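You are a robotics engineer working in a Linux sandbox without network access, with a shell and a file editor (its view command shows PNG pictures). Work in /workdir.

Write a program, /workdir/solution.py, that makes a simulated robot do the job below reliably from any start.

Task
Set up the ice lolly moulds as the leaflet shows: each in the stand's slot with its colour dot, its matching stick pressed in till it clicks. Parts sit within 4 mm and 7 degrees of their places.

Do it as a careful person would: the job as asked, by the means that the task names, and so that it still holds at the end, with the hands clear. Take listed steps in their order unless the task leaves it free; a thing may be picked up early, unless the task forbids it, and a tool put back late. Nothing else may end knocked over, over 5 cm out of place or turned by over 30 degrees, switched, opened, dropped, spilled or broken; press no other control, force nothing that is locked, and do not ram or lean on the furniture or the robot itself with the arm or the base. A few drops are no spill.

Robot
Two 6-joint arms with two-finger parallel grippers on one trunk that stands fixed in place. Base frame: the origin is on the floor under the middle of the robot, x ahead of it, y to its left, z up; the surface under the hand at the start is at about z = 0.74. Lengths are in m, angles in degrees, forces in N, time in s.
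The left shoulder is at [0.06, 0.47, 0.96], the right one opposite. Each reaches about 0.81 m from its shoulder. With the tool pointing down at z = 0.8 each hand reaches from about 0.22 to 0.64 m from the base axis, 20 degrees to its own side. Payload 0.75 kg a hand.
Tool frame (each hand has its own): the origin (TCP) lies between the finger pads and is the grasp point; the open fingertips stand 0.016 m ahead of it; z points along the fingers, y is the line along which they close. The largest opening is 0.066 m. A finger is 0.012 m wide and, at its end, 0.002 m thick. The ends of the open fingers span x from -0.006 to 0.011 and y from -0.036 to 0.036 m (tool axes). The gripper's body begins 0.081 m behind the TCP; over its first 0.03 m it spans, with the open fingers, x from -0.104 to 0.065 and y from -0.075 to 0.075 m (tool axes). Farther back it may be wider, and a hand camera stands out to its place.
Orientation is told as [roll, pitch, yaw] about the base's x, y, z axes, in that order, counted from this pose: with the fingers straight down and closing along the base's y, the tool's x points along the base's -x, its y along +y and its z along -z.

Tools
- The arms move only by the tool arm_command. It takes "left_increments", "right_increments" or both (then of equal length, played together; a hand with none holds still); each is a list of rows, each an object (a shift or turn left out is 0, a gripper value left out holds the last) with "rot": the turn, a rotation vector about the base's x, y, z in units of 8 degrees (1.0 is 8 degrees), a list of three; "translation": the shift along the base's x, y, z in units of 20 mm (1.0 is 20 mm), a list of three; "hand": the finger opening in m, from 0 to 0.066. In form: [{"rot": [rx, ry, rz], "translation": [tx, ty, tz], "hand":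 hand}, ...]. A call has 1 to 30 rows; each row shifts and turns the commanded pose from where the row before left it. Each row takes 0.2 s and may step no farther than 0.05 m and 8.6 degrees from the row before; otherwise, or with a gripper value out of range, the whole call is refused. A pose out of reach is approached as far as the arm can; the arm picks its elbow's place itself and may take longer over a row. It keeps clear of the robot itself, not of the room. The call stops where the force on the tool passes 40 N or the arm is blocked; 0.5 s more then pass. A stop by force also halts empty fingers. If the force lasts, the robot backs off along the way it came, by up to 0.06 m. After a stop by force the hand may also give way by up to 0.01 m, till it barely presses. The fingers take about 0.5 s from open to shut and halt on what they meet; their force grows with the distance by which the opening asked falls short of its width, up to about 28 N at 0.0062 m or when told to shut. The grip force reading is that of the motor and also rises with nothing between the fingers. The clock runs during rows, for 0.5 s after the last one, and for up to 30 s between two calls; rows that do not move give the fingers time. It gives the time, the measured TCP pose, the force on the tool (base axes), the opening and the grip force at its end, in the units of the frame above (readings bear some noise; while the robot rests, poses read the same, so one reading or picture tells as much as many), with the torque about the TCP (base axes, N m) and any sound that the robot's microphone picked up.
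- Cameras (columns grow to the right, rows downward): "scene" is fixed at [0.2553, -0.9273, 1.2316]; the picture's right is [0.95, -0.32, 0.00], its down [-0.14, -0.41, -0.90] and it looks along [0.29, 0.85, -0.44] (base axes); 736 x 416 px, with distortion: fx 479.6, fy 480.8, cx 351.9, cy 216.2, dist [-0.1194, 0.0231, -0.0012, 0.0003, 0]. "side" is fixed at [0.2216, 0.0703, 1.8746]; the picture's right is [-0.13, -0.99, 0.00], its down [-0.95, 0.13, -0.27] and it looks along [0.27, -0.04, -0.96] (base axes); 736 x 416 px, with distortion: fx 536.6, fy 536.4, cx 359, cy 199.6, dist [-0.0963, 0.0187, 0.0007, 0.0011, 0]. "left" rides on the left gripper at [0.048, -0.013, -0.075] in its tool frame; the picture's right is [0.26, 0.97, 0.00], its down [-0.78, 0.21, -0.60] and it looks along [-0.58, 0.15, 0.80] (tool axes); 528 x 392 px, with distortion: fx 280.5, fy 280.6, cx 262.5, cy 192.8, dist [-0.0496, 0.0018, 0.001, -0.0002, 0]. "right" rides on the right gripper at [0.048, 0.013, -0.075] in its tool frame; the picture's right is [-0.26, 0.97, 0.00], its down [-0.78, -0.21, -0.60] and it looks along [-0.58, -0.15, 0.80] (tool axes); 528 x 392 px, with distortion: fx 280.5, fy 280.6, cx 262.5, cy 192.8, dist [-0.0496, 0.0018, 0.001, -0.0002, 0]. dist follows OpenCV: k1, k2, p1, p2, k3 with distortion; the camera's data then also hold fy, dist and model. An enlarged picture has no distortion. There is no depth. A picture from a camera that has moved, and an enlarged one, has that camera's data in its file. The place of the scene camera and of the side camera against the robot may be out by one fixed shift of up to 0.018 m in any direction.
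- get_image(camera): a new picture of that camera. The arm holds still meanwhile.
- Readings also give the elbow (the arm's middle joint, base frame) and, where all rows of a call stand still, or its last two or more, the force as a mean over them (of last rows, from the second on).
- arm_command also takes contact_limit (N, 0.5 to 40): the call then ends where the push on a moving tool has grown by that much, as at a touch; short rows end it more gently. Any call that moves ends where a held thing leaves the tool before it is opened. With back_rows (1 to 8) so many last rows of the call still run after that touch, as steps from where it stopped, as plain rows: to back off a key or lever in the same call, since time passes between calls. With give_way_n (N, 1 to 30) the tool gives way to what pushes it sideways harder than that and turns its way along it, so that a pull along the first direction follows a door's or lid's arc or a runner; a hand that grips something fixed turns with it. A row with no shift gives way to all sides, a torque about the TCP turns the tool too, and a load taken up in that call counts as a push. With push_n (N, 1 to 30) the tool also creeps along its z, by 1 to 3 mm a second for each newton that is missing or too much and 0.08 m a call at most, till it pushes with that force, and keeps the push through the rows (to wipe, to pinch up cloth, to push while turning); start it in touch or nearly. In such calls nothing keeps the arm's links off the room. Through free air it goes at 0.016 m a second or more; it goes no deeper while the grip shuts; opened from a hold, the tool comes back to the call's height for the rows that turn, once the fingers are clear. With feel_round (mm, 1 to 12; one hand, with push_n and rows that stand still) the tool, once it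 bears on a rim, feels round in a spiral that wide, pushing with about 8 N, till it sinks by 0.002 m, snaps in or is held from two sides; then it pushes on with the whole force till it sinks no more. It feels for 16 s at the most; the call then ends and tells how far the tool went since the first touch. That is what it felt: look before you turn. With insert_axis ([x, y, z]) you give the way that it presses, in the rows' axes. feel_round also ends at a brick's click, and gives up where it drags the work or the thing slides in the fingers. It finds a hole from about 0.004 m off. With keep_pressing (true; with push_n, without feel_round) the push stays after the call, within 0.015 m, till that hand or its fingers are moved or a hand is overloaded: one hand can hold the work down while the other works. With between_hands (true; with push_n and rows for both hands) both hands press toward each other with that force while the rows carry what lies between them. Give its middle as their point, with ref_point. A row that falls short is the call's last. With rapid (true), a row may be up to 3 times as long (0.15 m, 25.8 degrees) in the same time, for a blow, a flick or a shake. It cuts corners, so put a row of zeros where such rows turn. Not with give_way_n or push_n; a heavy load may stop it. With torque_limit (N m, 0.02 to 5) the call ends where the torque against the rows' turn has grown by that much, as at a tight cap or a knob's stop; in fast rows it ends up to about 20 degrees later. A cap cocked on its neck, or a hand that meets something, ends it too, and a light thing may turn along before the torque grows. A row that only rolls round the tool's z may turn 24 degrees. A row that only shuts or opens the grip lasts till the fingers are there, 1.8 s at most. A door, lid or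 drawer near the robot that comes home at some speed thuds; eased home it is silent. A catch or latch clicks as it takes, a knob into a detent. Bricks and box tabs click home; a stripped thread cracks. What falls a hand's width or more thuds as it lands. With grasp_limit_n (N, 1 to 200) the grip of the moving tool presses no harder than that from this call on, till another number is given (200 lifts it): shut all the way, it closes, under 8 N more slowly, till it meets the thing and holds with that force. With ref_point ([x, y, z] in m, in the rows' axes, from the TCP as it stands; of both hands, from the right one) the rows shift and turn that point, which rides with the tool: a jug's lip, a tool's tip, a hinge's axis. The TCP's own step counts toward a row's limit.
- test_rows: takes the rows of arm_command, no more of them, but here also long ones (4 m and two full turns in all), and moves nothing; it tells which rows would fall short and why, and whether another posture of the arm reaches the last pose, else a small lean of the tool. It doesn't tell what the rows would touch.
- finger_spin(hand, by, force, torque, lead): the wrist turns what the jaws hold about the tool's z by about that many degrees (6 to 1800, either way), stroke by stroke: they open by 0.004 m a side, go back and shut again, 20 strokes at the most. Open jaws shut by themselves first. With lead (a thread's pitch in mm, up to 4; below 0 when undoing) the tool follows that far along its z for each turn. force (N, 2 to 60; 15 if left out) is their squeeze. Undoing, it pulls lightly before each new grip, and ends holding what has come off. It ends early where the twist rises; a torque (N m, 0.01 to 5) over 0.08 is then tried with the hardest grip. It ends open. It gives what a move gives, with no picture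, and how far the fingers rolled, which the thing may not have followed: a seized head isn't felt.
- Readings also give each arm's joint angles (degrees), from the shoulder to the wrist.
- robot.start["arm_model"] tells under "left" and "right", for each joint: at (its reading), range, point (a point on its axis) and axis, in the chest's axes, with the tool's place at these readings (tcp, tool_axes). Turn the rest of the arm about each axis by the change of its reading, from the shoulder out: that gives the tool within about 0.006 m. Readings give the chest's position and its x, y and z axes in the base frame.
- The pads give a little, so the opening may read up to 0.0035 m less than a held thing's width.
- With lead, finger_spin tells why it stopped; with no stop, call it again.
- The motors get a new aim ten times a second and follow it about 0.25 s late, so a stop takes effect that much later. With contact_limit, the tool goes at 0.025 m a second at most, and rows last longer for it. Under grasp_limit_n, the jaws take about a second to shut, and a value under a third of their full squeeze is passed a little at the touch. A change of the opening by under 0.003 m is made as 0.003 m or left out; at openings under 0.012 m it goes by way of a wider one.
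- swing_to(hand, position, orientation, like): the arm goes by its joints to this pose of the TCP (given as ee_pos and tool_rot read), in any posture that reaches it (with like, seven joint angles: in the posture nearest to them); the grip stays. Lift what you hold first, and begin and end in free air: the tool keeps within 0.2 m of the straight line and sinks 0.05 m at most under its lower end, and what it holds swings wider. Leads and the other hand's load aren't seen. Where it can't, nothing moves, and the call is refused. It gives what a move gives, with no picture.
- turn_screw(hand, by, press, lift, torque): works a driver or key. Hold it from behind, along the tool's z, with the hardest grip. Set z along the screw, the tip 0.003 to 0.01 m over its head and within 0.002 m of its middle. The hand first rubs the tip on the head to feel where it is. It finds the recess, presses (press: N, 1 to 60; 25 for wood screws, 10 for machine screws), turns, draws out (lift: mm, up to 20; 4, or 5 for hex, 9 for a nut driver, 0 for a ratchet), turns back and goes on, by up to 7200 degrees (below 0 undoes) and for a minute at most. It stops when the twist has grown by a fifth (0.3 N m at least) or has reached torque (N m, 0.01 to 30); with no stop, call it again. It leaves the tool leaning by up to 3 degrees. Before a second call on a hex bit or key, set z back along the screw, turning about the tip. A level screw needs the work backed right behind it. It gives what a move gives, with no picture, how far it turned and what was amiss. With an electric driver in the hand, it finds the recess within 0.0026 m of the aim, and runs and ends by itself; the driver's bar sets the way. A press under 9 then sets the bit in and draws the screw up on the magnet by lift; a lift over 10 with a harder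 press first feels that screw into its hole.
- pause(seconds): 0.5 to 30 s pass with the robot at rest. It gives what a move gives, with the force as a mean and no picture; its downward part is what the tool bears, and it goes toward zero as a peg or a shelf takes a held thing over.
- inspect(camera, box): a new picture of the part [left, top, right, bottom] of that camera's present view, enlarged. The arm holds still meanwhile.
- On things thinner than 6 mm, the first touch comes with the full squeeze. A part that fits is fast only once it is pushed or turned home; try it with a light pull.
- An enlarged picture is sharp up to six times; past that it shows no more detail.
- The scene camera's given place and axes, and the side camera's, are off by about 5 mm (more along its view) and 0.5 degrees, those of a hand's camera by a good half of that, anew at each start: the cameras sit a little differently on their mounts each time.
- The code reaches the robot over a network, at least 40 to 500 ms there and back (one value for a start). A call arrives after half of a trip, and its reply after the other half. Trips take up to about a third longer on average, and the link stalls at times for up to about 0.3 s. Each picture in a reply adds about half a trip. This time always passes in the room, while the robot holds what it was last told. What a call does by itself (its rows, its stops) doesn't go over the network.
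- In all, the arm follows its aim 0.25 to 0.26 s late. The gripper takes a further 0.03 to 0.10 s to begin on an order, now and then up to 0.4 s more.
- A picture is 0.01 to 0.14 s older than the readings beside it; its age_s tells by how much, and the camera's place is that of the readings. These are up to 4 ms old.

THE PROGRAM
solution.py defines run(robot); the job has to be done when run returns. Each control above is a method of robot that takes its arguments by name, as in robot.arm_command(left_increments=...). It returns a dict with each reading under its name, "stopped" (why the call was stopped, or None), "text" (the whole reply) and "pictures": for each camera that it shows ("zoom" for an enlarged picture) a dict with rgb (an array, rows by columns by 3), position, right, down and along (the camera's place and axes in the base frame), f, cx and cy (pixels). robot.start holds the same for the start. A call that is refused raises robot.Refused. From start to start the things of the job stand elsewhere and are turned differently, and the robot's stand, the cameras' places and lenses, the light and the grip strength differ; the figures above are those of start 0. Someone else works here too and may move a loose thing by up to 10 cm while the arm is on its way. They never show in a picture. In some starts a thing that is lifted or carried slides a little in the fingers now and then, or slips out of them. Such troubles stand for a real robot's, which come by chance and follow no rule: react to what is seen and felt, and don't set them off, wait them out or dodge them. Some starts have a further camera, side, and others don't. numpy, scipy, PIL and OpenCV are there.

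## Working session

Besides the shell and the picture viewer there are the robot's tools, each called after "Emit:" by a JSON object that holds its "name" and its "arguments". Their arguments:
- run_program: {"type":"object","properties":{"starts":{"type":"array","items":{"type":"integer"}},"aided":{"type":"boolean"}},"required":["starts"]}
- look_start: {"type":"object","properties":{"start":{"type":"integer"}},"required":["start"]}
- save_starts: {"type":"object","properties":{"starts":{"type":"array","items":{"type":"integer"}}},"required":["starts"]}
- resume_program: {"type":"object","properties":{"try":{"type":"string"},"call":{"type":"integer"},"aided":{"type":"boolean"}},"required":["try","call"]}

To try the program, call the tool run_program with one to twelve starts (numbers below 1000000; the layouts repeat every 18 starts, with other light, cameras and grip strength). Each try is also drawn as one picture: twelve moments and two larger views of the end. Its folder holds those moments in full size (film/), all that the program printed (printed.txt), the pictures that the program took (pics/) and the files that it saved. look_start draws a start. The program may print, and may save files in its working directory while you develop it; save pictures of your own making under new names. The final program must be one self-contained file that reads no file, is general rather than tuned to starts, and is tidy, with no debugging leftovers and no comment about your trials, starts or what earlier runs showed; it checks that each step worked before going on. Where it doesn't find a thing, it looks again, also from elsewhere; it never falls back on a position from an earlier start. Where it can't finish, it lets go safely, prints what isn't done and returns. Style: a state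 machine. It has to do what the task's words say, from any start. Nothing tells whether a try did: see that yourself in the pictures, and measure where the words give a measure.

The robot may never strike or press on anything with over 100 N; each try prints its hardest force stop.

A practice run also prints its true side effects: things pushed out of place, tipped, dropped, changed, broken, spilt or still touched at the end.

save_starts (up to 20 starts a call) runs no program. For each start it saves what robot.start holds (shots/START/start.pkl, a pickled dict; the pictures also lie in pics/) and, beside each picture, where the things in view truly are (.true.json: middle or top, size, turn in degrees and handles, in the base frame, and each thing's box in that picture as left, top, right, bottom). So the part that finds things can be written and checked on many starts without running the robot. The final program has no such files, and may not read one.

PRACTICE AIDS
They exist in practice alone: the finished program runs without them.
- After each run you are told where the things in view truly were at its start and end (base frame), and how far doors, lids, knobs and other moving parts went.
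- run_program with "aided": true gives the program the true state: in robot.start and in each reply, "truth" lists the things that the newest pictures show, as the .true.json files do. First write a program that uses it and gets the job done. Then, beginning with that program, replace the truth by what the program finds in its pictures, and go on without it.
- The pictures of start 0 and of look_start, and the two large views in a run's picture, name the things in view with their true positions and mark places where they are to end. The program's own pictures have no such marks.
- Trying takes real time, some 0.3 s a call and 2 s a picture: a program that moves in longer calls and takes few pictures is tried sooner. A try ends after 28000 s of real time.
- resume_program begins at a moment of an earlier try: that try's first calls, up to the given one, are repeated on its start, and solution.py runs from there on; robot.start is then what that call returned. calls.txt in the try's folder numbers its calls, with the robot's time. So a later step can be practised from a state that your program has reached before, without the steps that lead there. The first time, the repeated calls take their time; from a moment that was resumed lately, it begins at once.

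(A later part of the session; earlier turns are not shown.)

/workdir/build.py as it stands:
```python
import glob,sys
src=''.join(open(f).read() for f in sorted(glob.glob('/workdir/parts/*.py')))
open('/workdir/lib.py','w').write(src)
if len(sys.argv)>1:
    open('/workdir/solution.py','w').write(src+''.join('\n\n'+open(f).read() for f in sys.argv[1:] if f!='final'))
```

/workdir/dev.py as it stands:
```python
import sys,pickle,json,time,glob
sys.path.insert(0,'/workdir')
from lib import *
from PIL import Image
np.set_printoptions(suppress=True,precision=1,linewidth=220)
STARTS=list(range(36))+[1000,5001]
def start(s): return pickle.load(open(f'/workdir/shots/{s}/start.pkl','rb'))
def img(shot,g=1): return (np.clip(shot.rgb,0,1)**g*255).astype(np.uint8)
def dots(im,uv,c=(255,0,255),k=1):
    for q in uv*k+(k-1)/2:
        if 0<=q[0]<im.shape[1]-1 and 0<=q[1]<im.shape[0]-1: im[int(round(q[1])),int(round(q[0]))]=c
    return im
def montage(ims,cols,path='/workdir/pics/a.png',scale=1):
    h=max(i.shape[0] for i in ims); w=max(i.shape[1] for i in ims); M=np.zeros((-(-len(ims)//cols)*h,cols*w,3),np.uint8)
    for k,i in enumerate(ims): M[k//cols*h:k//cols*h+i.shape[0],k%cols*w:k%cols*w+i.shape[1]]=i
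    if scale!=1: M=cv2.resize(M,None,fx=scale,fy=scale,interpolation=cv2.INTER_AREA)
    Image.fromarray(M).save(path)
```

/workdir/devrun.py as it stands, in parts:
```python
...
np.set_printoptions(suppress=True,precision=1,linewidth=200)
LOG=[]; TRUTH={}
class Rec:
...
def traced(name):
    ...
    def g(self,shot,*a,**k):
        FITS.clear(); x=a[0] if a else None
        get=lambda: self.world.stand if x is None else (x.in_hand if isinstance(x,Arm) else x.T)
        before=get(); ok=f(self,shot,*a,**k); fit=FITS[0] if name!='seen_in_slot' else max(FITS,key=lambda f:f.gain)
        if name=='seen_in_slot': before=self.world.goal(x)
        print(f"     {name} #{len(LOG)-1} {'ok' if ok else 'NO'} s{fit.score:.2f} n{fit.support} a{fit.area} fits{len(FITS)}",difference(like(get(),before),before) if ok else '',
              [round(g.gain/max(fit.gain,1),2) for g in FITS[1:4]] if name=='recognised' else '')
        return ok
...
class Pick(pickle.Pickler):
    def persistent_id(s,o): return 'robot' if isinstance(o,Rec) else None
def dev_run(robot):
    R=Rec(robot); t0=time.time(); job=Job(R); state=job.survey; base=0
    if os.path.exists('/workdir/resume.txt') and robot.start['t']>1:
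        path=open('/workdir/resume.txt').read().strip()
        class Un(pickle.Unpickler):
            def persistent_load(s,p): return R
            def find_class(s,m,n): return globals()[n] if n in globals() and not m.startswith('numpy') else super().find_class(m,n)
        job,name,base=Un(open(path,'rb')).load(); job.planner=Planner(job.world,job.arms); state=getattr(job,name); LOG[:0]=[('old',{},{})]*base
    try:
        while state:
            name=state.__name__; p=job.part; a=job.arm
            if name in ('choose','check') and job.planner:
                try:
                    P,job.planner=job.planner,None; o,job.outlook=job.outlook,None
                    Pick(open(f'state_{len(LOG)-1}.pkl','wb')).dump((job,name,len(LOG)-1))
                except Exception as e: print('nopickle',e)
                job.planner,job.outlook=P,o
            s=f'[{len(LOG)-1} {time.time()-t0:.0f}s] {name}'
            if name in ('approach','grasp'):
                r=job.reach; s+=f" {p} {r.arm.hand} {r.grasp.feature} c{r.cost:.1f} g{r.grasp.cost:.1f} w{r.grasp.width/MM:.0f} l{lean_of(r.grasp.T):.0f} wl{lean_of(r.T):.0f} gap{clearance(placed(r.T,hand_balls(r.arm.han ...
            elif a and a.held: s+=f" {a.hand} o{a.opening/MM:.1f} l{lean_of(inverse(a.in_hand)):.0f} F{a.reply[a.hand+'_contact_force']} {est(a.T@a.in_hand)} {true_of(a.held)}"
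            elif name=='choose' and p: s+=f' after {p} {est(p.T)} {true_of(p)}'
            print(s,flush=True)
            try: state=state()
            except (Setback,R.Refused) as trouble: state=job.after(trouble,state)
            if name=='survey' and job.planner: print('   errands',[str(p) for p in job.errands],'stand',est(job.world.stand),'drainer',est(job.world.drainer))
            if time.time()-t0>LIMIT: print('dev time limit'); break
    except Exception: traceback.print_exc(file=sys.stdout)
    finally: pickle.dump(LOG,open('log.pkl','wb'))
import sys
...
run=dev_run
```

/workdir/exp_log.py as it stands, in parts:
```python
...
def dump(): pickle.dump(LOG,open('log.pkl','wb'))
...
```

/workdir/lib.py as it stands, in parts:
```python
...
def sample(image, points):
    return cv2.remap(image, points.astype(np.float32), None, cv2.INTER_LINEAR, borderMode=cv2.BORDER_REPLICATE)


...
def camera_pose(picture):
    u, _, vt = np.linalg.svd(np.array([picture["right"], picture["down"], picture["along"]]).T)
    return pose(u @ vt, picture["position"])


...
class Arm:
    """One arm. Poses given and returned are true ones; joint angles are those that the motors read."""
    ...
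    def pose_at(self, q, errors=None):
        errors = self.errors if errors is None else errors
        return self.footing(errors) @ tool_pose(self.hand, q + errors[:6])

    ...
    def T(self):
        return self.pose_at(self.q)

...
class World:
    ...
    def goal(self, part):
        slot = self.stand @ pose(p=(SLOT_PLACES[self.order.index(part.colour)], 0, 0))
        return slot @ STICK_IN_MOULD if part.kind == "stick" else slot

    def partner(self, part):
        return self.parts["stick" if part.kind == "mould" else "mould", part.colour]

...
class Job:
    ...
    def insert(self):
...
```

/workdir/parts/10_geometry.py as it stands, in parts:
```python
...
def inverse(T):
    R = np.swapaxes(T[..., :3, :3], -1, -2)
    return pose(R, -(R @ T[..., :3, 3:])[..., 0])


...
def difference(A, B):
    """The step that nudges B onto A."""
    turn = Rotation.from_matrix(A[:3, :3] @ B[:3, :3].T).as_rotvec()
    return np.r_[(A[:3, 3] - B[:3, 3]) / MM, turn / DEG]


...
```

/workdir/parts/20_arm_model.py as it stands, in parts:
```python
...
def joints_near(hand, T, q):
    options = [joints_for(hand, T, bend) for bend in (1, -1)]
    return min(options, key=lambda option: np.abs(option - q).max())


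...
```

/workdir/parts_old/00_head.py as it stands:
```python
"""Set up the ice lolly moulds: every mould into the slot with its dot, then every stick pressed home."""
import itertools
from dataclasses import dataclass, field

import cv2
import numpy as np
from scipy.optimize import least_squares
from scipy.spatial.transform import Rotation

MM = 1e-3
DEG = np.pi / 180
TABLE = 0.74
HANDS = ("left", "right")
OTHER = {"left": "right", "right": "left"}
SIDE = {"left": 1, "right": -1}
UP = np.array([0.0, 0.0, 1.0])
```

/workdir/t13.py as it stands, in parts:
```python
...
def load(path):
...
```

View /workdir/pics/a.png

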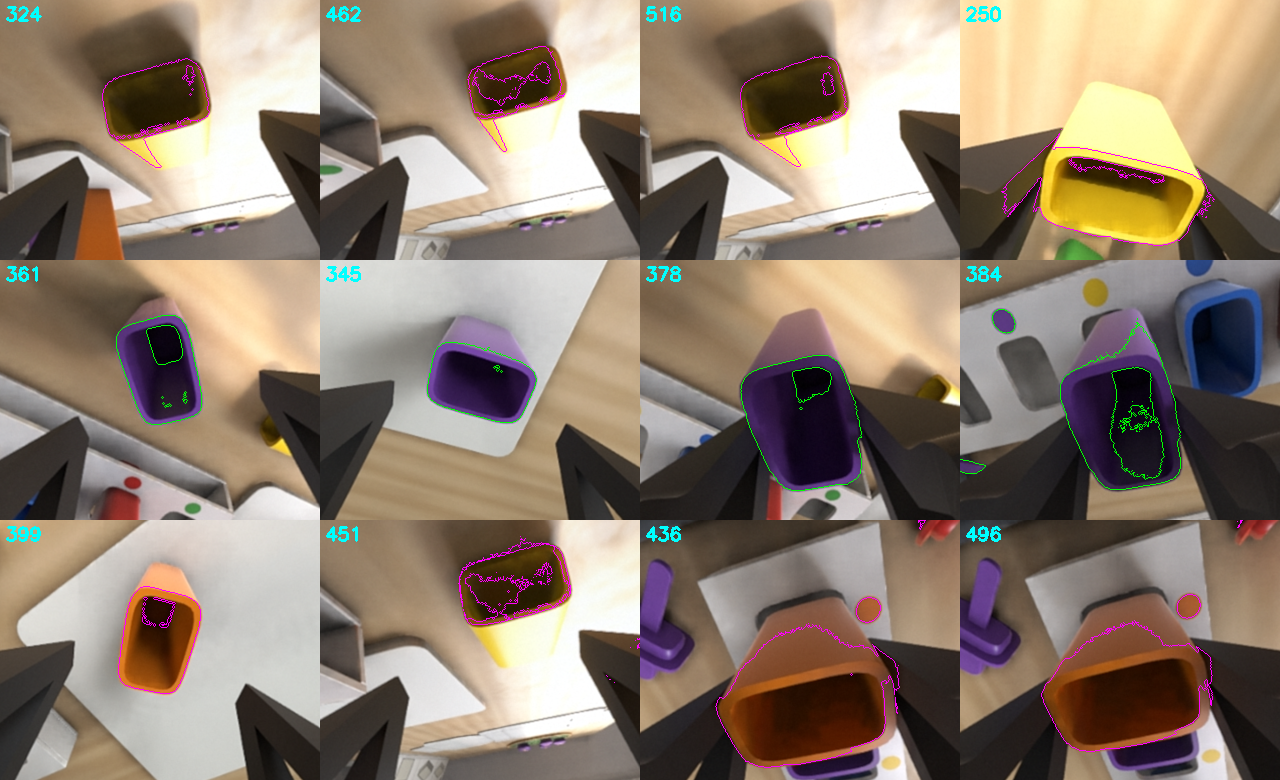

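```bash
cd /workdir; ls runs/021_start0 | head -20; python - <<'E'
s=open('devrun.py').read()
s=s.replace('''    def persistent_id(s,o): return 'robot' if isinstance(o,Rec) else None''','''    def persistent_id(s,o): return 'robot' if isinstance(o,Rec) else (o.__name__ if isinstance(o,type) and o.__module__==Rec.__module__ else None)''')
s=s.replace('''            def persistent_load(s,p): return R
            def find_class(s,m,n): return globals()[n] if n in globals() and not m.startswith('numpy') else super().find_class(m,n)
''','''            def persistent_load(s,p): return R if p=='robot' else globals()[p]
''')
s=s.replace('''        before=get(); ok=f(self,shot,*a,**k);''','''        before=get(); part=x.held if isinstance(x,Arm) else x; w=self.world
        case=dict(name=name,call=len(LOG)-1,cam=shot.T.copy(),gains=shot.arm.gains,blind=np.packbits(shot.blind),stand=w.stand,drainer=w.drainer,order=w.order,tool=shot.arm.T,opening=shot.arm.opening,hand=shot.arm.hand,
                  held=shot.arm.held and (shot.arm.held.kind,shot.arm.T@shot.arm.in_hand))
        if part: case.update(kind=part.kind,colour=part.colour,T=x.T@x.in_hand if isinstance(x,Arm) else x.T,holder=x.T if isinstance(x,Arm) else None,goal=w.goal(part),partner=w.partner(part).T if w.partner(part).seated else None,truth=TRUTH.get(f'{part.colour} lolly {part.kind}'))
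        case['picture']=next((r['pictures'][shot.arm.hand] for n,k2,r in LOG[::-1] if n=='get_image' and shot.arm.hand in r['pictures'] and np.allclose(joints_near(shot.arm.hand,camera_pose(r['pictures'][shot.arm.hand])@inverse(shot.arm.given_mount),shot.q),shot.q,atol=.05)),None); case['true_stand']=TRUTH.get('lolly stand'); CASES.append(case)
        ok=f(self,shot,*a,**k); case['ok']=ok;''')
s=s.replace("LOG=[]; TRUTH={}","LOG=[]; TRUTH={}; CASES=[]")
s=s.replace("finally: pickle.dump(LOG,open('log.pkl','wb'))","finally: pickle.dump((LOG,CASES),open('log.pkl','wb'))")
s=s.replace("[round(g.gain/max(fit.gain,1),2) for","[round(float(g.gain/max(fit.gain,1)),2) for")
open('devrun.py','w').write(s)
E
python build.py devrun.py; cat > replay.py <<'E'
import sys,pickle,os
sys.path.insert(0,'/workdir'); import solution
log=pickle.load(open('/workdir/runs/021_start0/log.pkl','rb'))
class R:
    start=log[0][2]; k=0
    class Refused(Exception): pass
    def __getattr__(s,n):
        def g(**k):
            R.k+=1; assert log[R.k][0]==n,(R.k,n,log[R.k][0]); return log[R.k][2]
        return g
os.makedirs('/workdir/runs/021b_start0',exist_ok=True); os.chdir('/workdir/runs/021b_start0'); solution.run(R())
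E
time python replay.py > o1.txt; tail -3 o1.txt; grep -c nopickle o1.txt; grep -v nopickle runs/021_start0/printed.txt | cut -c1-150 | sed 's/np.float32//g' | grep -n "stick" | grep -v "approach\|choose" | head -20;  grep -A45 "grasp blue stick" o1.txt | cut -c1-140 | tail -32
```

```text
calls.txt
film
film.png
log.pkl
pics
printed.txt
solution.py
state_158.pkl
state_181.pkl
state_239.pkl
state_257.pkl
state_261.pkl
state_306.pkl
state_321.pkl
state_325.pkl
state_333.pkl
state_336.pkl
state_343.pkl
state_358.pkl
state_362.pkl
    R.k+=1; assert log[R.k][0]==n,(R.k,n,log[R.k][0]); return log[R.k][2]
                   ~~~^^^^^
IndexError: list index out of range
0
334:[546 1092s] grasp red stick right blade c1.8 g0.0 w11 l120 wl9 gap22 [403, -210, 759] 111 119 true [401, -210, 760] 109 -61
359:[586 1162s] grasp blue stick right blade c3.0 g0.0 w11 l95 wl4 gap30 [401, -446, 760] 99 -163 true [398, -445, 759] 97 22
375:blue stick, insert: it does not go in
385:blue stick, insert: it does not go in
392:     study blue stick [321. 279. 765.] True [385, 244, 759] 109 146 true [389, 245, 760] 109 -33 # 641
396:[644 1270s] grasp blue stick left blade c1.7 g0.0 w11 l110 wl0 gap30 [385, 245, 760] 110 148 true [389, 245, 760] 109 -33
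410:blue stick, aim: the right arm cannot reach there
417:     study blue stick [319.   4. 765.] True [321, -44, 754] 72 -127 true [320, -43, 756] 72 56 # 677
421:[681 1335s] grasp blue stick left blade c3.4 g1.0 w11 l85 wl13 gap8 [318, -43, 754] 72 -123 true [320, -43, 756] 72 56
445:blue stick, straighten: the right arm cannot reach there
450:[727 1414s] grasp purple stick right blade c10.1 g0.6 w11 l105 wl8 gap7 [581, -201, 760] 110 -144 true [580, -202, 760] 109 37
459:[743 1440s] grasp purple stick left blade c0.9 g0.0 w11 l100 wl9 gap13 [366, -2, 759] 109 -95 true [369, 0, 760] 109 89
475:purple stick, insert: it does not go in
[705 121s] insert right o9.0 l19 F[-11.0, -13.4, -2.1] [487, -27, 873] 1 88 true [489, -27, 871] 1 -92
     seen_in_hand #706 ok s0.93 n82 a8620 fits1 [ 0.2  0.1  0.9 -0.5  1.2 -0. ] 
[710 121s] press right o9.0 l20 F[2.7, 3.6, 12.2] [489, -26, 824] 0 89 true [489, -26, 823] 1 -91
[716 121s] release right o9.0 l20 F[11.5, 11.8, 32.1] [491, -28, 817] 0 89 true [488, -28, 821] 9 -92
[719 121s] verify
     stand_seen #721 ok s0.00 n133 a0 fits1 [-0.3  0.1 -0.3  0.2  0.1  0.1] 
     seen_in_slot #721 ok s0.87 n76 a4764 fits5 [-0.2 -2.   1.1 -0.4  6.8  0.7] 
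[721 121s] straighten
     stand_seen #723 ok s0.00 n77 a0 fits1 [ 0.9 -0.1 -0.2 -0.2 -0.3 -0.1] 
     seen_in_slot #723 ok s0.84 n50 a9801 fits5 [-3.4 -1.2  3.2 -2.7  7.6  0.6] 
blue stick, straighten: the right arm cannot reach there
[723 121s] recover
[724 121s] choose after blue stick [488, -28, 819] 8 -91 true [488, -27, 821] 9 -92
[724 122s] approach purple stick right blade c10.4 g0.6 w11 l105 wl8 gap7 [580, -201, 759] 110 -145 true [580, -202, 760] 109 37
     recognised #726 ok s0.97 n112 a6436 fits4 [ 0.5  0.1  1.4 -0.3 -0.1  0.5] [0.47, 0.3, 0.53]
[727 123s] grasp purple stick right blade c10.1 g0.6 w11 l105 wl8 gap7 [581, -201, 760] 110 -144 true [580, -202, 760] 109 37
     still_there #728 ok s0.97 n83 a5497 fits1 [-0.   0.1  0.1 -0.3  0.   0.2] 
[733 123s] carry right o10.1 l105 F[6.0, 3.3, -3.1] [579, -197, 811] 110 -123 true [578, -197, 813] 108 43
     seen_in_hand #734 ok s0.97 n46 a6349 fits1 [-1.1  0.5 -1.8 -3.9 -1.9 -0.8] 
[734 123s] set_down right o10.1 l103 F[6.0, 3.3, -3.1] [579, -196, 813] 109 -132 true [578, -197, 813] 108 42
     seen_in_hand #736 ok s0.94 n45 a6236 fits1 [-0.2 -0.4  0.1 -0.8  0.   0.5] 
[739 123s] choose after purple stick [368, 0, 759] 110 -90 true [369, 0, 760] 109 89
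[739 124s] approach purple stick left blade c0.9 g0.0 w11 l105 wl5 gap11 [368, 0, 759] 110 -90 true [369, 0, 760] 109 89
     recognised #742 ok s0.93 n137 a7264 fits5 [-2.2 -1.2  0.1  0.8  1.6 -0.6] [0.31, 0.17, 0.07]
[743 124s] grasp purple stick left blade c0.9 g0.0 w11 l100 wl9 gap13 [366, -2, 759] 109 -95 true [369, 0, 760] 109 89
     still_there #744 ok s0.93 n105 a6905 fits1 [ 0.2  1.   0.6 -1.8  0.3 -0.3] 
[749 124s] carry left o10.1 l100 F[1.0, -0.6, -4.2] [372, -3, 814] 111 -94 true [374, -4, 815] 109 90
     seen_in_hand #750 ok s0.90 n133 a15475 fits1 [-1.8 -0.  -1.1 -1.5 -5.6 -0.1] 
[750 124s] hand_over left o10.1 l105 F[1.0, -0.6, -4.2] [372, -5, 816] 117 -90 true [374, -4, 815] 109 90
     seen_in_hand #753 ok s0.77 n97 a14888 fits9 [0.9 0.2 1.1 0.3 1.7 0.2] 
     seen_in_hand #755 ok s0.95 n65 a4698 fits1 [ 2.1 -1.2 -0.3  1.4  0.  -2.6] 
     seen_in_hand #757 ok s0.95 n82 a7143 fits1 [-1.3 -0.8  0.  -0.3  0.6  3.2] 
real	2m6.281s
user	2m5.412s
sys	0m2.434s
```

```bash
cd /workdir; grep -n -A12 "\[586 " o1.txt | cut -c1-140 | tail -5;  sed -n '/^\[60[0-9] /,/^\[644/p' o1.txt | cut -c1-140 | head -36; sed -n '/^\[56[0-9] /,/^\[586/p' o1.txt | cut -c1-140; python - <<'E'
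from dev import *
log,cases=pickle.load(open('runs/021b_start0/log.pkl','rb'))
ims=[]
for k in (706,721,723):
    ims.append(np.ascontiguousarray(list(log[k][2]['pictures'].values())[0]['rgb']))
montage(ims,3,scale=.8)
for k in range(707,718):
    r=log[k][2]; t=[(np.array(t['centre'])*1e3,t['tilt']) for t in r.get('truth',[]) if t['name'].startswith('blue')]
    print(k,np.array(r['right_ee_pos'])*1e3,r['right_tool_rot'],r['right_contact_force'],r['right_joint angles'],t)
E
```

```text
367-[605 112s] carry left o21.3 l30 F[1.7, -1.5, -0.4] [363, 4, 865] 66 134 true [364, 2, 862] 64 -47
368-     seen_in_hand #606 ok s0.90 n40 a6349 fits1 [-1.1 -0.2  0.9 -1.5  1.4 -0.9] 
369-[606 112s] aim left o21.3 l29 F[1.7, -1.5, -0.4] [362, 2, 865] 68 136 true [364, 2, 862] 64 -47
370-     stand_seen #609 ok s0.00 n95 a0 fits1 [ 0.1 -0.4 -0.2  0.2 -0.4  0. ] 
371-     seen_in_hand #609 ok s0.96 n73 a6850 fits1 [ 2.4  0.  -2.8  0.2  1.6  0.4] 
[605 112s] carry left o21.3 l30 F[1.7, -1.5, -0.4] [363, 4, 865] 66 134 true [364, 2, 862] 64 -47
     seen_in_hand #606 ok s0.90 n40 a6349 fits1 [-1.1 -0.2  0.9 -1.5  1.4 -0.9] 
[606 112s] aim left o21.3 l29 F[1.7, -1.5, -0.4] [362, 2, 865] 68 136 true [364, 2, 862] 64 -47
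     stand_seen #609 ok s0.00 n95 a0 fits1 [ 0.1 -0.4 -0.2  0.2 -0.4  0. ] 
     seen_in_hand #609 ok s0.96 n73 a6850 fits1 [ 2.4  0.  -2.8  0.2  1.6  0.4] 
     seen_in_slot #609 ok s0.90 n63 a3743 fits5 [-0.3 -1.8 -0.1 -3.2  0.2  1.1] 
[610 112s] insert left o20.2 l27 F[-10.8, 10.0, -1.8] [492, -30, 874] 0 89 true [494, -30, 874] 3 -91
     seen_in_hand #611 ok s0.94 n85 a3379 fits1 [ 0.1  0.1 -0.5  0.4 -1.1  0.2] 
blue stick, insert: it does not go in
[615 112s] recover left o20.2 l28 F[9.1, -9.0, 0.3] [492, -31, 826] 1 89 true [494, -32, 826] 1 -91
[618 112s] carry left o20.2 l28 F[2.3, -2.2, -4.6] [492, -26, 895] 2 89 true [493, -27, 894] 2 -91
     seen_in_hand #619 ok s0.94 n74 a3877 fits1 [ 0.2  0.1 -0.6  1.7 -0.7  0.9] 
[619 112s] aim left o20.2 l29 F[2.3, -2.2, -4.6] [491, -26, 895] 3 89 true [493, -27, 895] 2 -91
     stand_seen #621 ok s0.00 n84 a0 fits1 [-0.1  0.1  0.   0.  -0.  -0. ] 
     seen_in_hand #621 ok s0.95 n76 a6866 fits1 [-0.  -0.   0.7 -0.8  2.6 -0.2] 
     seen_in_slot #621 ok s0.89 n89 a4410 fits5 [ 0.5 -1.2 -0.1 -2.1 -0.   1.3] 
[622 112s] insert left o20.2 l26 F[-3.4, 3.3, 1.3] [491, -26, 874] 0 90 true [492, -26, 874] 3 -91
     seen_in_hand #623 ok s0.93 n77 a3272 fits1 [ 0.1  0.  -0.4  0.4 -0.9  0. ] 
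blue stick, insert: it does not go in
[627 112s] recover left o20.2 l27 F[12.4, -12.2, 2.1] [491, -30, 825] 0 89 true [493, -31, 824] 1 -91
[630 112s] carry left o20.2 l27 F[7.9, -7.7, -3.2] [489, -23, 893] 1 90 true [491, -24, 892] 1 -91
     seen_in_hand #631 ok s0.93 n72 a3802 fits1 [ 0.2 -0.2 -0.1  1.1 -0.2  0.5] 
[631 112s] put_back left o20.2 l27 F[7.9, -7.7, -3.2] [489, -23, 893] 2 90 true [491, -24, 892] 1 -91
[635 112s] choose after blue stick None true [389, 245, 760] 109 -33
[635 112s] search
     study blue stick [321. 279. 765.] True [385, 244, 759] 109 146 true [389, 245, 760] 109 -33 # 641
[641 115s] choose after blue stick [385, 244, 759] 109 146 true [389, 245, 760] 109 -33
[641 115s] approach blue stick left blade c1.7 g0.0 w11 l110 wl1 gap30 [385, 244, 759] 109 146 true [389, 245, 760] 109 -33
     recognised #643 ok s0.94 n132 a6131 fits4 [-0.2  0.3  0.8 -0.1  0.8  0.2] [0.4, 0.65, 0.49]
[644 115s] grasp blue stick left blade c1.7 g0.0 w11 l110 wl0 gap30 [385, 245, 760] 110 148 true [389, 245, 760] 109 -33
[566 109s] carry left o9.0 l20 F[3.5, -4.1, -0.7] [363, -79, 865] 64 114 true [365, -78, 864] 64 -67
     seen_in_hand #567 ok s0.96 n65 a10469 fits1 [-0.6  0.1  0.5  0.2  0.5  1.1] 
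[567 109s] aim left o9.0 l21 F[3.5, -4.1, -0.7] [362, -80, 865] 64 112 true [365, -78, 864] 64 -67
     stand_seen #570 ok s0.00 n49 a0 fits1 [-2.1  0.1 -0.2  0.1  0.3 -0.1] 
     seen_in_hand #570 ok s0.91 n102 a11203 fits1 [-0.5 -0.1 -0.2  0.1  1.3 -0.7] 
     seen_in_slot #570 ok s0.94 n72 a4352 fits5 [-1.8  0.7  1.3 -1.2  0.6 -1.5] 
[571 110s] insert left o9.0 l22 F[-9.6, 12.1, -2.1] [492, 23, 876] 0 87 true [494, 22, 876] 1 -93
     seen_in_hand #572 ok s0.93 n77 a9609 fits1 [ 0.1  0.   0.5 -0.  -0.6  0.3] 
[576 110s] press left o9.0 l21 F[3.1, -5.1, 1.5] [492, 25, 824] 0 87 true [494, 24, 824] 0 -93
     ! 577 snap None
[577 110s] release left o9.0 l21 F[-0.6, 0.4, 9.9] [491, 26, 817] 0 87 true [493, 25, 817] 0 -93
[580 110s] verify
     stand_seen #582 ok s0.00 n138 a0 fits1 [-0.  -0.1 -0.3 -0.3  0.4 -0. ] 
     seen_in_slot #582 ok s0.92 n81 a4032 fits5 [-1.4 -0.   0.3 -0.1 -0.3  1.2] 
[582 110s] choose after red stick [490, 26, 816] 1 -91 true [493, 26, 817] 0 -93
[582 111s] approach blue stick right blade c3.0 g0.0 w11 l100 wl2 gap30 [401, -445, 761] 102 -161 true [398, -445, 759] 97 22
     recognised #585 ok s0.96 n110 a6520 fits5 [ 0.3 -0.7 -0.7  1.3 -2.5  0.5] [0.46, 0.04, 0.48]
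[586 111s] grasp blue stick right blade c3.0 g0.0 w11 l95 wl4 gap30 [401, -446, 760] 99 -163 true [398, -445, 759] 97 22
707 [490.4 -32.3 861.7] [-1.1, -17.9, 0.8] [-1.4, -1.5, 4.7] [50.0, 53.8, 0.0, 43.4, -14.8, 72.4, 52.6] [(array([493., -27., 784.]), 0), (array([488., -28., 824.]), 1)]
708 [490.3 -32.6 861.9] [-1.1, -17.9, 1.1] [6.5, 8.7, -1.3] [50.0, 53.5, 0.0, 43.8, -14.8, 72.1, 52.3] [(array([493., -27., 784.]), 0), (array([488., -28., 824.]), 1)]
709 [492.  -31.3 866. ] [-0.6, -18.5, 1.1] [7.2, 9.3, -0.8] [50.0, 53.2, 0.0, 43.8, -15.0, 71.6, 52.3] [(array([493., -27., 784.]), 0), (array([490., -27., 828.]), 1)]
710 [492.4 -30.6 860.7] [-0.5, -18.7, 0.8] [2.7, 3.6, 12.2] [50.1, 53.7, 0.0, 44.0, -15.2, 71.0, 52.8] [(array([493., -27., 784.]), 0), (array([489., -26., 823.]), 1)]
711 [493.8 -31.  857.6] [-0.5, -18.8, 0.9] [-3.7, -5.6, 12.4] [50.0, 53.9, 0.0, 44.2, -15.3, 70.5, 52.8] [(array([492., -27., 785.]), 1), (array([488., -27., 821.]), 8)]
712 [494.1 -31.1 857.3] [-0.5, -18.8, 0.7] [-3.0, -4.9, 15.1] [49.9, 53.9, 0.0, 44.2, -15.3, 70.5, 52.9] [(array([491., -27., 784.]), 1), (array([488., -27., 821.]), 8)]
713 [494.2 -31.3 857.1] [-0.5, -18.7, 0.7] [1.0, -0.5, 18.8] [49.9, 53.9, 0.0, 44.2, -15.2, 70.5, 52.9] [(array([491., -27., 784.]), 1), (array([488., -27., 821.]), 9)]
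714 [494.2 -31.8 856.7] [-0.7, -18.7, 0.8] [-5.5, -8.7, 19.0] [49.9, 54.0, 0.0, 44.1, -15.4, 70.6, 52.8] [(array([491., -27., 784.]), 0), (array([488., -27., 821.]), 9)]
715 [494.2 -31.8 856.6] [-0.7, -18.7, 0.8] [1.7, 0.6, 25.7] [49.9, 54.0, 0.0, 44.1, -15.4, 70.6, 52.8] [(array([491., -27., 784.]), 0), (array([488., -27., 821.]), 9)]
716 [493.7 -32.8 853.7] [-0.7, -18.6, 0.8] [11.5, 11.8, 32.1] [49.9, 54.0, 0.0, 44.7, -15.4, 70.1, 53.0] [(array([491., -28., 784.]), 1), (array([488., -28., 821.]), 9)]
717 [493.6 -32.9 854. ] [-0.7, -18.6, 0.8] [3.4, 2.4, 3.1] [49.9, 53.9, 0.0, 44.8, -15.3, 70.1, 53.0] [(array([491., -28., 784.]), 1), (array([488., -28., 821.]), 9)]
```

View /workdir/pics/a.png

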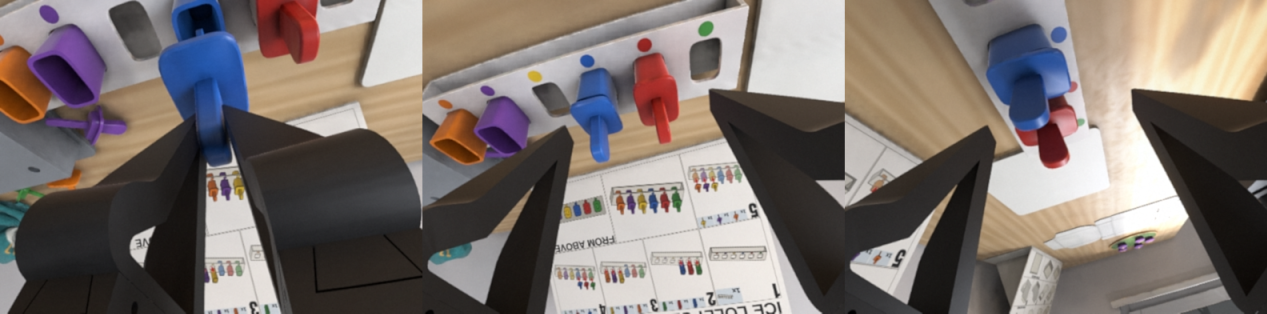

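```bash
cd /workdir; cat > replay2.py <<'E'
import sys,pickle,os,numpy as np
sys.path.insert(0,'/workdir'); import solution as S
log=pickle.load(open('/workdir/runs/021_start0/log.pkl','rb')); REC=[]
class R:
    start=log[0][2]; k=0
    class Refused(Exception): pass
    def __getattr__(s,n):
        def g(**k):
            R.k+=1; assert log[R.k][0]==n,(R.k,n,log[R.k][0]); return log[R.k][2]
        return g
f=S.Arm.follow
def follow(self,legs,*a,**k):
    q0=self.q; f(self,legs,*a,**k)
    import inspect; st=[x.function for x in inspect.stack()[1:5]]
    REC.append(dict(call=R.k,hand=self.hand,q0=q0,legs=legs,cmd=S.joints_near(self.hand,self.command,self.q),q=self.q,st=st,err=S.difference(self.T,self.pose_at(legs[-1][-1]))))
S.Arm.follow=follow
os.makedirs('/tmp/rp',exist_ok=True); os.chdir('/tmp/rp'); S.run(R()); pickle.dump(REC,open('/workdir/track.pkl','wb'))
E
python replay2.py > o2.txt; rm -rf /tmp/rp; python - <<'E'
from dev import *
np.set_printoptions(precision=2)
REC=pickle.load(open('track.pkl','rb'))
for r in REC:
    if 'insert' in r['st'] and r['call'] in list(range(170,235))+list(range(570,630)):
        g=r['legs'][-1][-1]; print(r['call'],r['st'][1][:3],'err',r['err'][:3].round(1),'move',(g-r['q0']).round(1),'qerr',(r['q']-g).round(2))
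E
```

```text
172 ins err [ 0.9  1.6 -5.5] move [ 0.4 -0.6  1.9 -0.8 -1.8  0.4] qerr [-0.12  0.41  0.25 -0.16 -0.34  0.09]
173 set err [ 0.8 -0.8 -1. ] move [ 0.1 -0.4 -0.2  0.2  0.3 -0.1] qerr [-0.13  0.33 -0.5   0.41  0.04 -0.56]
174 set err [ 0.9  1.8 -3.2] move [ 0.1 -0.3  0.5 -0.4 -0.   0.6] qerr [-0.17  0.14  0.32 -0.05 -0.25 -0.05]
175 ins err [ 1.4  1.7 -2.8] move [ 0.2  0.8  1.2 -0.2 -2.1  0.8] qerr [-0.12  0.51 -0.46 -0.24  0.37 -0.11]
176 ins err [ 0.3  1.3 -0.6] move [ 0.1  1.1  2.  -0.1 -3.3  1. ] qerr [-0.05  0.17 -0.24 -0.1   0.43 -0.06]
196 ins err [-0.8  1.4 -2. ] move [-0.   0.8 -0.3  0.6 -0.6 -0.7] qerr [-0.06 -0.09  0.5   0.12 -0.08 -0.56]
197 set err [1.2 0.7 1.2] move [ 0.1  0.1 -0.5 -0.1  0.1  0.6] qerr [-0.07 -0.   -0.3  -0.37  0.23  0.36]
198 set err [ 0.2  1.5 -1.5] move [ 0.1  0.   0.3  0.4 -0.2 -0.4] qerr [-0.07 -0.01  0.19 -0.22  0.03  0.21]
199 ins err [ 0.9 -2.2 11.3] move [ 0.1  1.4  0.5  1.1 -1.7 -1.7] qerr [-0.01 -0.89 -0.09  0.48  0.1   0.35]
208 ins err [ 0.3 -0.9 -2.2] move [-0.1  0.2 -0.4  0.   0.6 -0.3] qerr [ 0.07  0.2   0.12  0.28 -0.53 -0.07]
209 set err [ 0.8 -0.7  0.3] move [-0.1 -0.2 -0.1 -0.3  0.5  0.1] qerr [ 0.07  0.24 -0.63 -0.52  0.23  0.51]
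210 ins err [ 1.6 -4.1 12.1] move [-0.1  1.2  1.1  1.6 -1.7 -2.2] qerr [ 0.06 -0.65 -0.55  0.7   0.06 -0.  ]
219 ins err [ 0.5  0.9 -3.4] move [ 0.   0.4 -0.6  0.1  0.2 -0.1] qerr [-0.09  0.32 -0.03  0.03 -0.04 -0.08]
220 set err [ 0.6  1.  -3.2] move [ 0.1 -0.3  0.  -0.   0.   0.1] qerr [-0.11  0.26  0.12  0.19 -0.18 -0.16]
221 set err [ 1.4  0.7 -1.3] move [ 0.1 -0.3 -0.1 -0.2  0.2  0.2] qerr [-0.1   0.18 -0.12 -0.04 -0.12  0.  ]
222 ins err [ 2.8 -3.5 12. ] move [ 0.1  1.4  0.5  1.3 -1.2 -1.8] qerr [-0.09 -0.57 -0.62  0.94  0.11  0.11]
231 ins err [-0.1  1.8 -2.5] move [ 0.6  0.5 -2.3 -4.9  1.4  4.4] qerr [-0.07 -0.11  0.65  0.05 -0.39 -0.46]
232 set err [ 0.7  0.4 -0.2] move [ 0.1  0.1 -0.6 -0.1  0.4  0.5] qerr [-0.07  0.08 -0.13 -0.03  0.08  0.04]
233 ins err [ 0.   0.5 -2.5] move [ 0.1  1.5  0.5  1.2 -1.5 -1.8] qerr [-0.09  0.24  0.08  0.41 -0.07 -0.52]
234 ins err [ 0.6 -0.7 -0.4] move [ 0.1  2.1  0.1  1.3 -1.7 -1.9] qerr [-0.06  0.31 -0.41  0.3   0.17 -0.44]
573 ins err [ 1.3  0.2 -2.2] move [-0.1  0.5  8.1 -0.6 -8.   2.8] qerr [ 0.06  0.78 -1.05 -0.48  0.72  0.31]
574 set err [ 0.4  0.3 -4.1] move [-0.1 -0.8  1.   0.5 -0.7 -0.3] qerr [-0.04  0.65 -0.53  0.03  0.31 -0.16]
575 set err [ 0.6  0.4 -3.7] move [ 0.  -0.6  0.5 -0.  -0.3  0.2] qerr [-0.07  0.5  -0.3   0.01  0.08 -0.14]
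576 ins err [ 2.  -1.   4.6] move [ 0.1 -0.   1.1 -0.2 -1.3  0.6] qerr [-0.04  0.02 -0.84 -0.12  0.41 -0.02]
612 ins err [-0.2 -0.8 -3.5] move [ -0.4  -2.2  13.7   3.  -10.9  -4.8] qerr [-0.01  1.1  -1.56  0.1   0.98  0.19]
613 set err [ 1.5 -0.  -3.3] move [ 0.  -1.1  1.6 -0.1 -1.  -0.2] qerr [-0.03  1.03 -1.5  -0.35  0.73  0.26]
614 set err [ 1.1 -0.2 -3.2] move [ 0.  -1.   1.5  0.4 -0.7 -0.3] qerr [-0.02  0.72 -0.87 -0.16  0.27  0.21]
615 ins err [ 2.7 -2.   6.8] move [ 0.  -0.3  1.8  0.4 -1.5 -0.8] qerr [-0.01  0.26 -1.7  -0.23  0.74  0.38]
624 ins err [ 0.1  0.3 -6.7] move [ -0.3  -4.5  18.3   2.5 -13.3  -5.5] qerr [-0.04  1.21 -1.23 -0.04  0.64  0.37]
625 set err [ 0.1  0.7 -6.6] move [ 0.  -1.2  1.2  0.  -0.6 -0.4] qerr [ 0.02  1.02 -0.93 -0.31  0.5   0.38]
626 set err [ 0.4 -1.2 -1. ] move [-0.  -1.   0.9  0.3 -0.5 -0.4] qerr [ 0.03  1.03 -1.88 -0.06  0.99  0.42]
627 ins err [ 1.2 -1.9  5.4] move [-0.  -0.7  3.   0.3 -2.3 -1. ] qerr [-0.03  0.39 -1.66  0.16  0.86  0.25]
```

```bash
cd /workdir && wc -l parts/*.py devrun.py && cat parts/00_head.py parts/10_geometry.py parts/20_arm_model.py
```

```text
    17 parts/00_head.py
    80 parts/10_geometry.py
    90 parts/20_arm_model.py
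    53 parts/30_shapes.py
   326 parts/40_vision.py
   203 parts/50_arm.py
   178 parts/60_world.py
   233 parts/65_finding.py
   283 parts/70_planner.py
   113 parts/75_travel.py
   194 parts/80_scout.py
   375 parts/90_job.py
    79 devrun.py
  2224 total
"""Set up the ice lolly moulds: every mould into the slot with its dot, then every stick pressed home."""
import copy
import itertools
from dataclasses import dataclass, field

import cv2
import numpy as np
from scipy.optimize import least_squares
from scipy.spatial.transform import Rotation

MM = 1e-3
DEG = np.pi / 180
TABLE = 0.74
HANDS = ("left", "right")
OTHER = {"left": "right", "right": "left"}
SIDE = {"left": 1, "right": -1}
UP = np.array([0.0, 0.0, 1.0])


# ---------------------------------------------------------------- geometry

def about(axis, degrees):
    """Rotation (or a stack of them) about the base axis 0, 1 or 2."""
    angle = np.asarray(degrees, float) * DEG
    R = np.zeros(angle.shape + (3, 3))
    i, j = (axis + 1) % 3, (axis + 2) % 3
    R[..., axis, axis] = 1
    R[..., i, i] = R[..., j, j] = np.cos(angle)
    R[..., j, i] = np.sin(angle)
    R[..., i, j] = -np.sin(angle)
    return R


def pose(R=np.eye(3), p=(0, 0, 0)):
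    R, p = np.asarray(R, float), np.asarray(p, float)
    T = np.zeros(np.broadcast_shapes(R.shape[:-2], p.shape[:-1]) + (4, 4))
    T[..., :3, :3], T[..., :3, 3], T[..., 3, 3] = R, p, 1
    return T


def inverse(T):
    R = np.swapaxes(T[..., :3, :3], -1, -2)
    return pose(R, -(R @ T[..., :3, 3:])[..., 0])


def apply(T, points):
    return np.asarray(points) @ np.swapaxes(T[..., :3, :3], -1, -2) + T[..., None, :3, 3]


def shifted(T, by):
    return pose(T[..., :3, :3], T[..., :3, 3] + by)


def nudged(T, step):
    """T shifted by step[:3] (mm) and turned about its own origin by step[3:] (degrees), in base axes."""
    turn = cv2.Rodrigues(np.asarray(step[3:], float) * DEG)[0]
    return pose(turn @ T[:3, :3], T[:3, 3] + np.asarray(step[:3]) * MM)


def difference(A, B):
    """The step that nudges B onto A."""
    turn = Rotation.from_matrix(A[:3, :3] @ B[:3, :3].T).as_rotvec()
    return np.r_[(A[:3, 3] - B[:3, 3]) / MM, turn / DEG]


def apart(A, B):
    """Distance (mm) and angle (degrees) between two poses."""
    step = difference(A, B)
    return np.linalg.norm(step[:3]), np.linalg.norm(step[3:])


def between(A, B, share):
    return nudged(A, difference(B, A) * share)


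def unit(v):
    return v / np.maximum(np.linalg.norm(v, axis=-1, keepdims=True), 1e-12)


def heading(v):
    return np.arctan2(v[..., 1], v[..., 0]) / DEG


def levelled(T, height):
    return pose(about(2, heading(T[:, 0])), (T[0, 3], T[1, 3], height))


def wrapped(degrees):
    return (degrees + 180) % 360 - 180


def belief(shift, turn, axes=np.eye(3)):
    """Information matrix of a pose known to within shift (mm) and turn (degrees) along the given axes."""
    information = np.zeros((6, 6))
    information[:3, :3] = axes / np.square(shift) @ axes.T
    information[3:, 3:] = axes / np.square(turn) @ axes.T
    return information


# ---------------------------------------------------------------- the arms' build

UPPER_ARM, UPPER_ARM_BEND = np.hypot(0.30, 0.06), np.arctan2(0.06, 0.30) / DEG
FOREARM, TOOL_LENGTH = 0.30, 0.1997
JOINT_GIVE = np.array([0.13, 0.22, 0.13, 0.75, 0.65, 0.0])  # degrees per N m
POINTING_DOWN = np.diag([-1.0, 1, -1])
WRIST_TO_TOOL = about(1, 90)
WIDE_OPEN = 0.066


def shoulder(hand):
    return np.array([0.06, 0.47 * SIDE[hand], 0.96])


def aim(azimuth, lean, roll=0):
    """Tool leaning from straight down toward the azimuth; at roll 0 the camera is on its under side."""
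    return about(2, azimuth) @ about(1, -np.asarray(lean)) @ POINTING_DOWN @ about(2, roll)


def links(hand, q):
    """Elbow, wrist, tool pose and the six joint axes for joint angles q (degrees, may be a stack)."""
    q, sign = np.moveaxis(np.asarray(q, float), -1, 0), -SIDE[hand]
    swivel = about(2, sign * q[0])
    elbow = shoulder(hand) + (swivel @ about(1, q[1] + UPPER_ARM_BEND))[..., 2] * UPPER_ARM
    forearm = swivel @ about(1, q[1] + q[2] - 90)
    wrist = elbow + forearm[..., 0] * FOREARM
    rolled = forearm @ about(0, sign * q[3])
    R = rolled @ about(1, q[4]) @ about(0, sign * q[5]) @ WRIST_TO_TOOL
    axes = (sign * swivel[..., 2], swivel[..., 1], swivel[..., 1], sign * forearm[..., 0], rolled[..., 1],
            sign * R[..., 2])
    return elbow, wrist, pose(R, wrist + TOOL_LENGTH * R[..., 2]), axes


def tool_pose(hand, q):
    return links(hand, q)[2]


def joints_for(hand, T, bend=1):
    """Joint angles for tool poses with the wrist bent the given way; NaN where out of reach."""
    sign = -SIDE[hand]
    wrist = T[..., :3, 3] - TOOL_LENGTH * T[..., :3, 2] - shoulder(hand)
    reach = np.linalg.norm(wrist, axis=-1)
    swivel, rise = heading(wrist), np.arcsin(wrist[..., 2] / reach) / DEG
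    with np.errstate(invalid="ignore"):
        at_shoulder = np.arccos((UPPER_ARM ** 2 + reach ** 2 - FOREARM ** 2) / (2 * UPPER_ARM * reach)) / DEG
        at_wrist = np.arccos((FOREARM ** 2 + reach ** 2 - UPPER_ARM ** 2) / (2 * FOREARM * reach)) / DEG
    forearm = about(2, swivel) @ about(1, at_wrist - rise)
    M = np.swapaxes(forearm, -1, -2) @ T[..., :3, :3] @ WRIST_TO_TOOL.T
    return np.stack([sign * swivel, 90 - rise - at_shoulder - UPPER_ARM_BEND,
                     at_shoulder + at_wrist + UPPER_ARM_BEND,
                     sign * np.arctan2(bend * M[..., 1, 0], -bend * M[..., 2, 0]) / DEG,
                     bend * np.arccos(np.clip(M[..., 0, 0], -1, 1)) / DEG,
                     sign * np.arctan2(bend * M[..., 0, 1], bend * M[..., 0, 2]) / DEG], -1)


def joints_near(hand, T, q):
    options = [joints_for(hand, T, bend) for bend in (1, -1)]
    return min(options, key=lambda option: np.abs(option - q).max())


def joint_load(hand, q, weights):
    """Torque (N m) on each joint from downward forces: (newtons, last joint that bears it, where it acts)."""
    elbow, wrist, _, axes = links(hand, q)
    origins = (shoulder(hand), shoulder(hand), elbow, wrist, wrist, wrist)
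    return np.stack([sum((np.cross(centre - origins[j], -force * UP) * axes[j]).sum(-1)
                         for force, last, centre in weights if last >= j) for j in range(6)], -1)


def gravity_load(hand, q):
    elbow, wrist, tool, _ = links(hand, q)
    return joint_load(hand, q, ((7.85, 1, 0.3 * shoulder(hand) + 0.7 * elbow), (5.9, 2, 0.45 * elbow + 0.55 * wrist),
                                (8.8, 5, wrist + tool[..., :3, :3] @ [-0.008, 0, 0.09])))


def friction_band(hand, q):
    """Middle and half width (degrees) of the band by which each joint may trail its command."""
    load = gravity_load(hand, q)
    return (np.array([0, -0.2, -0.3, 0, 0, 0]) - load * [0, 0.162, 0, 0.5, 0.4, 0],
            np.array([0.17, 0.5, 0.5, 0.18, 0.24, 0.22]) + np.abs(load) * [0, 0.096, 0, 0.3, 0, 0])


def read_pose(reply, hand):
    turn = Rotation.from_euler("xyz", reply[hand + "_tool_rot"], degrees=True).as_matrix()
    return pose(turn @ POINTING_DOWN, reply[hand + "_ee_pos"])


def read_joints(reply, hand):
    return np.delete(np.array(reply[hand + "_joint angles"], float), 2)
```

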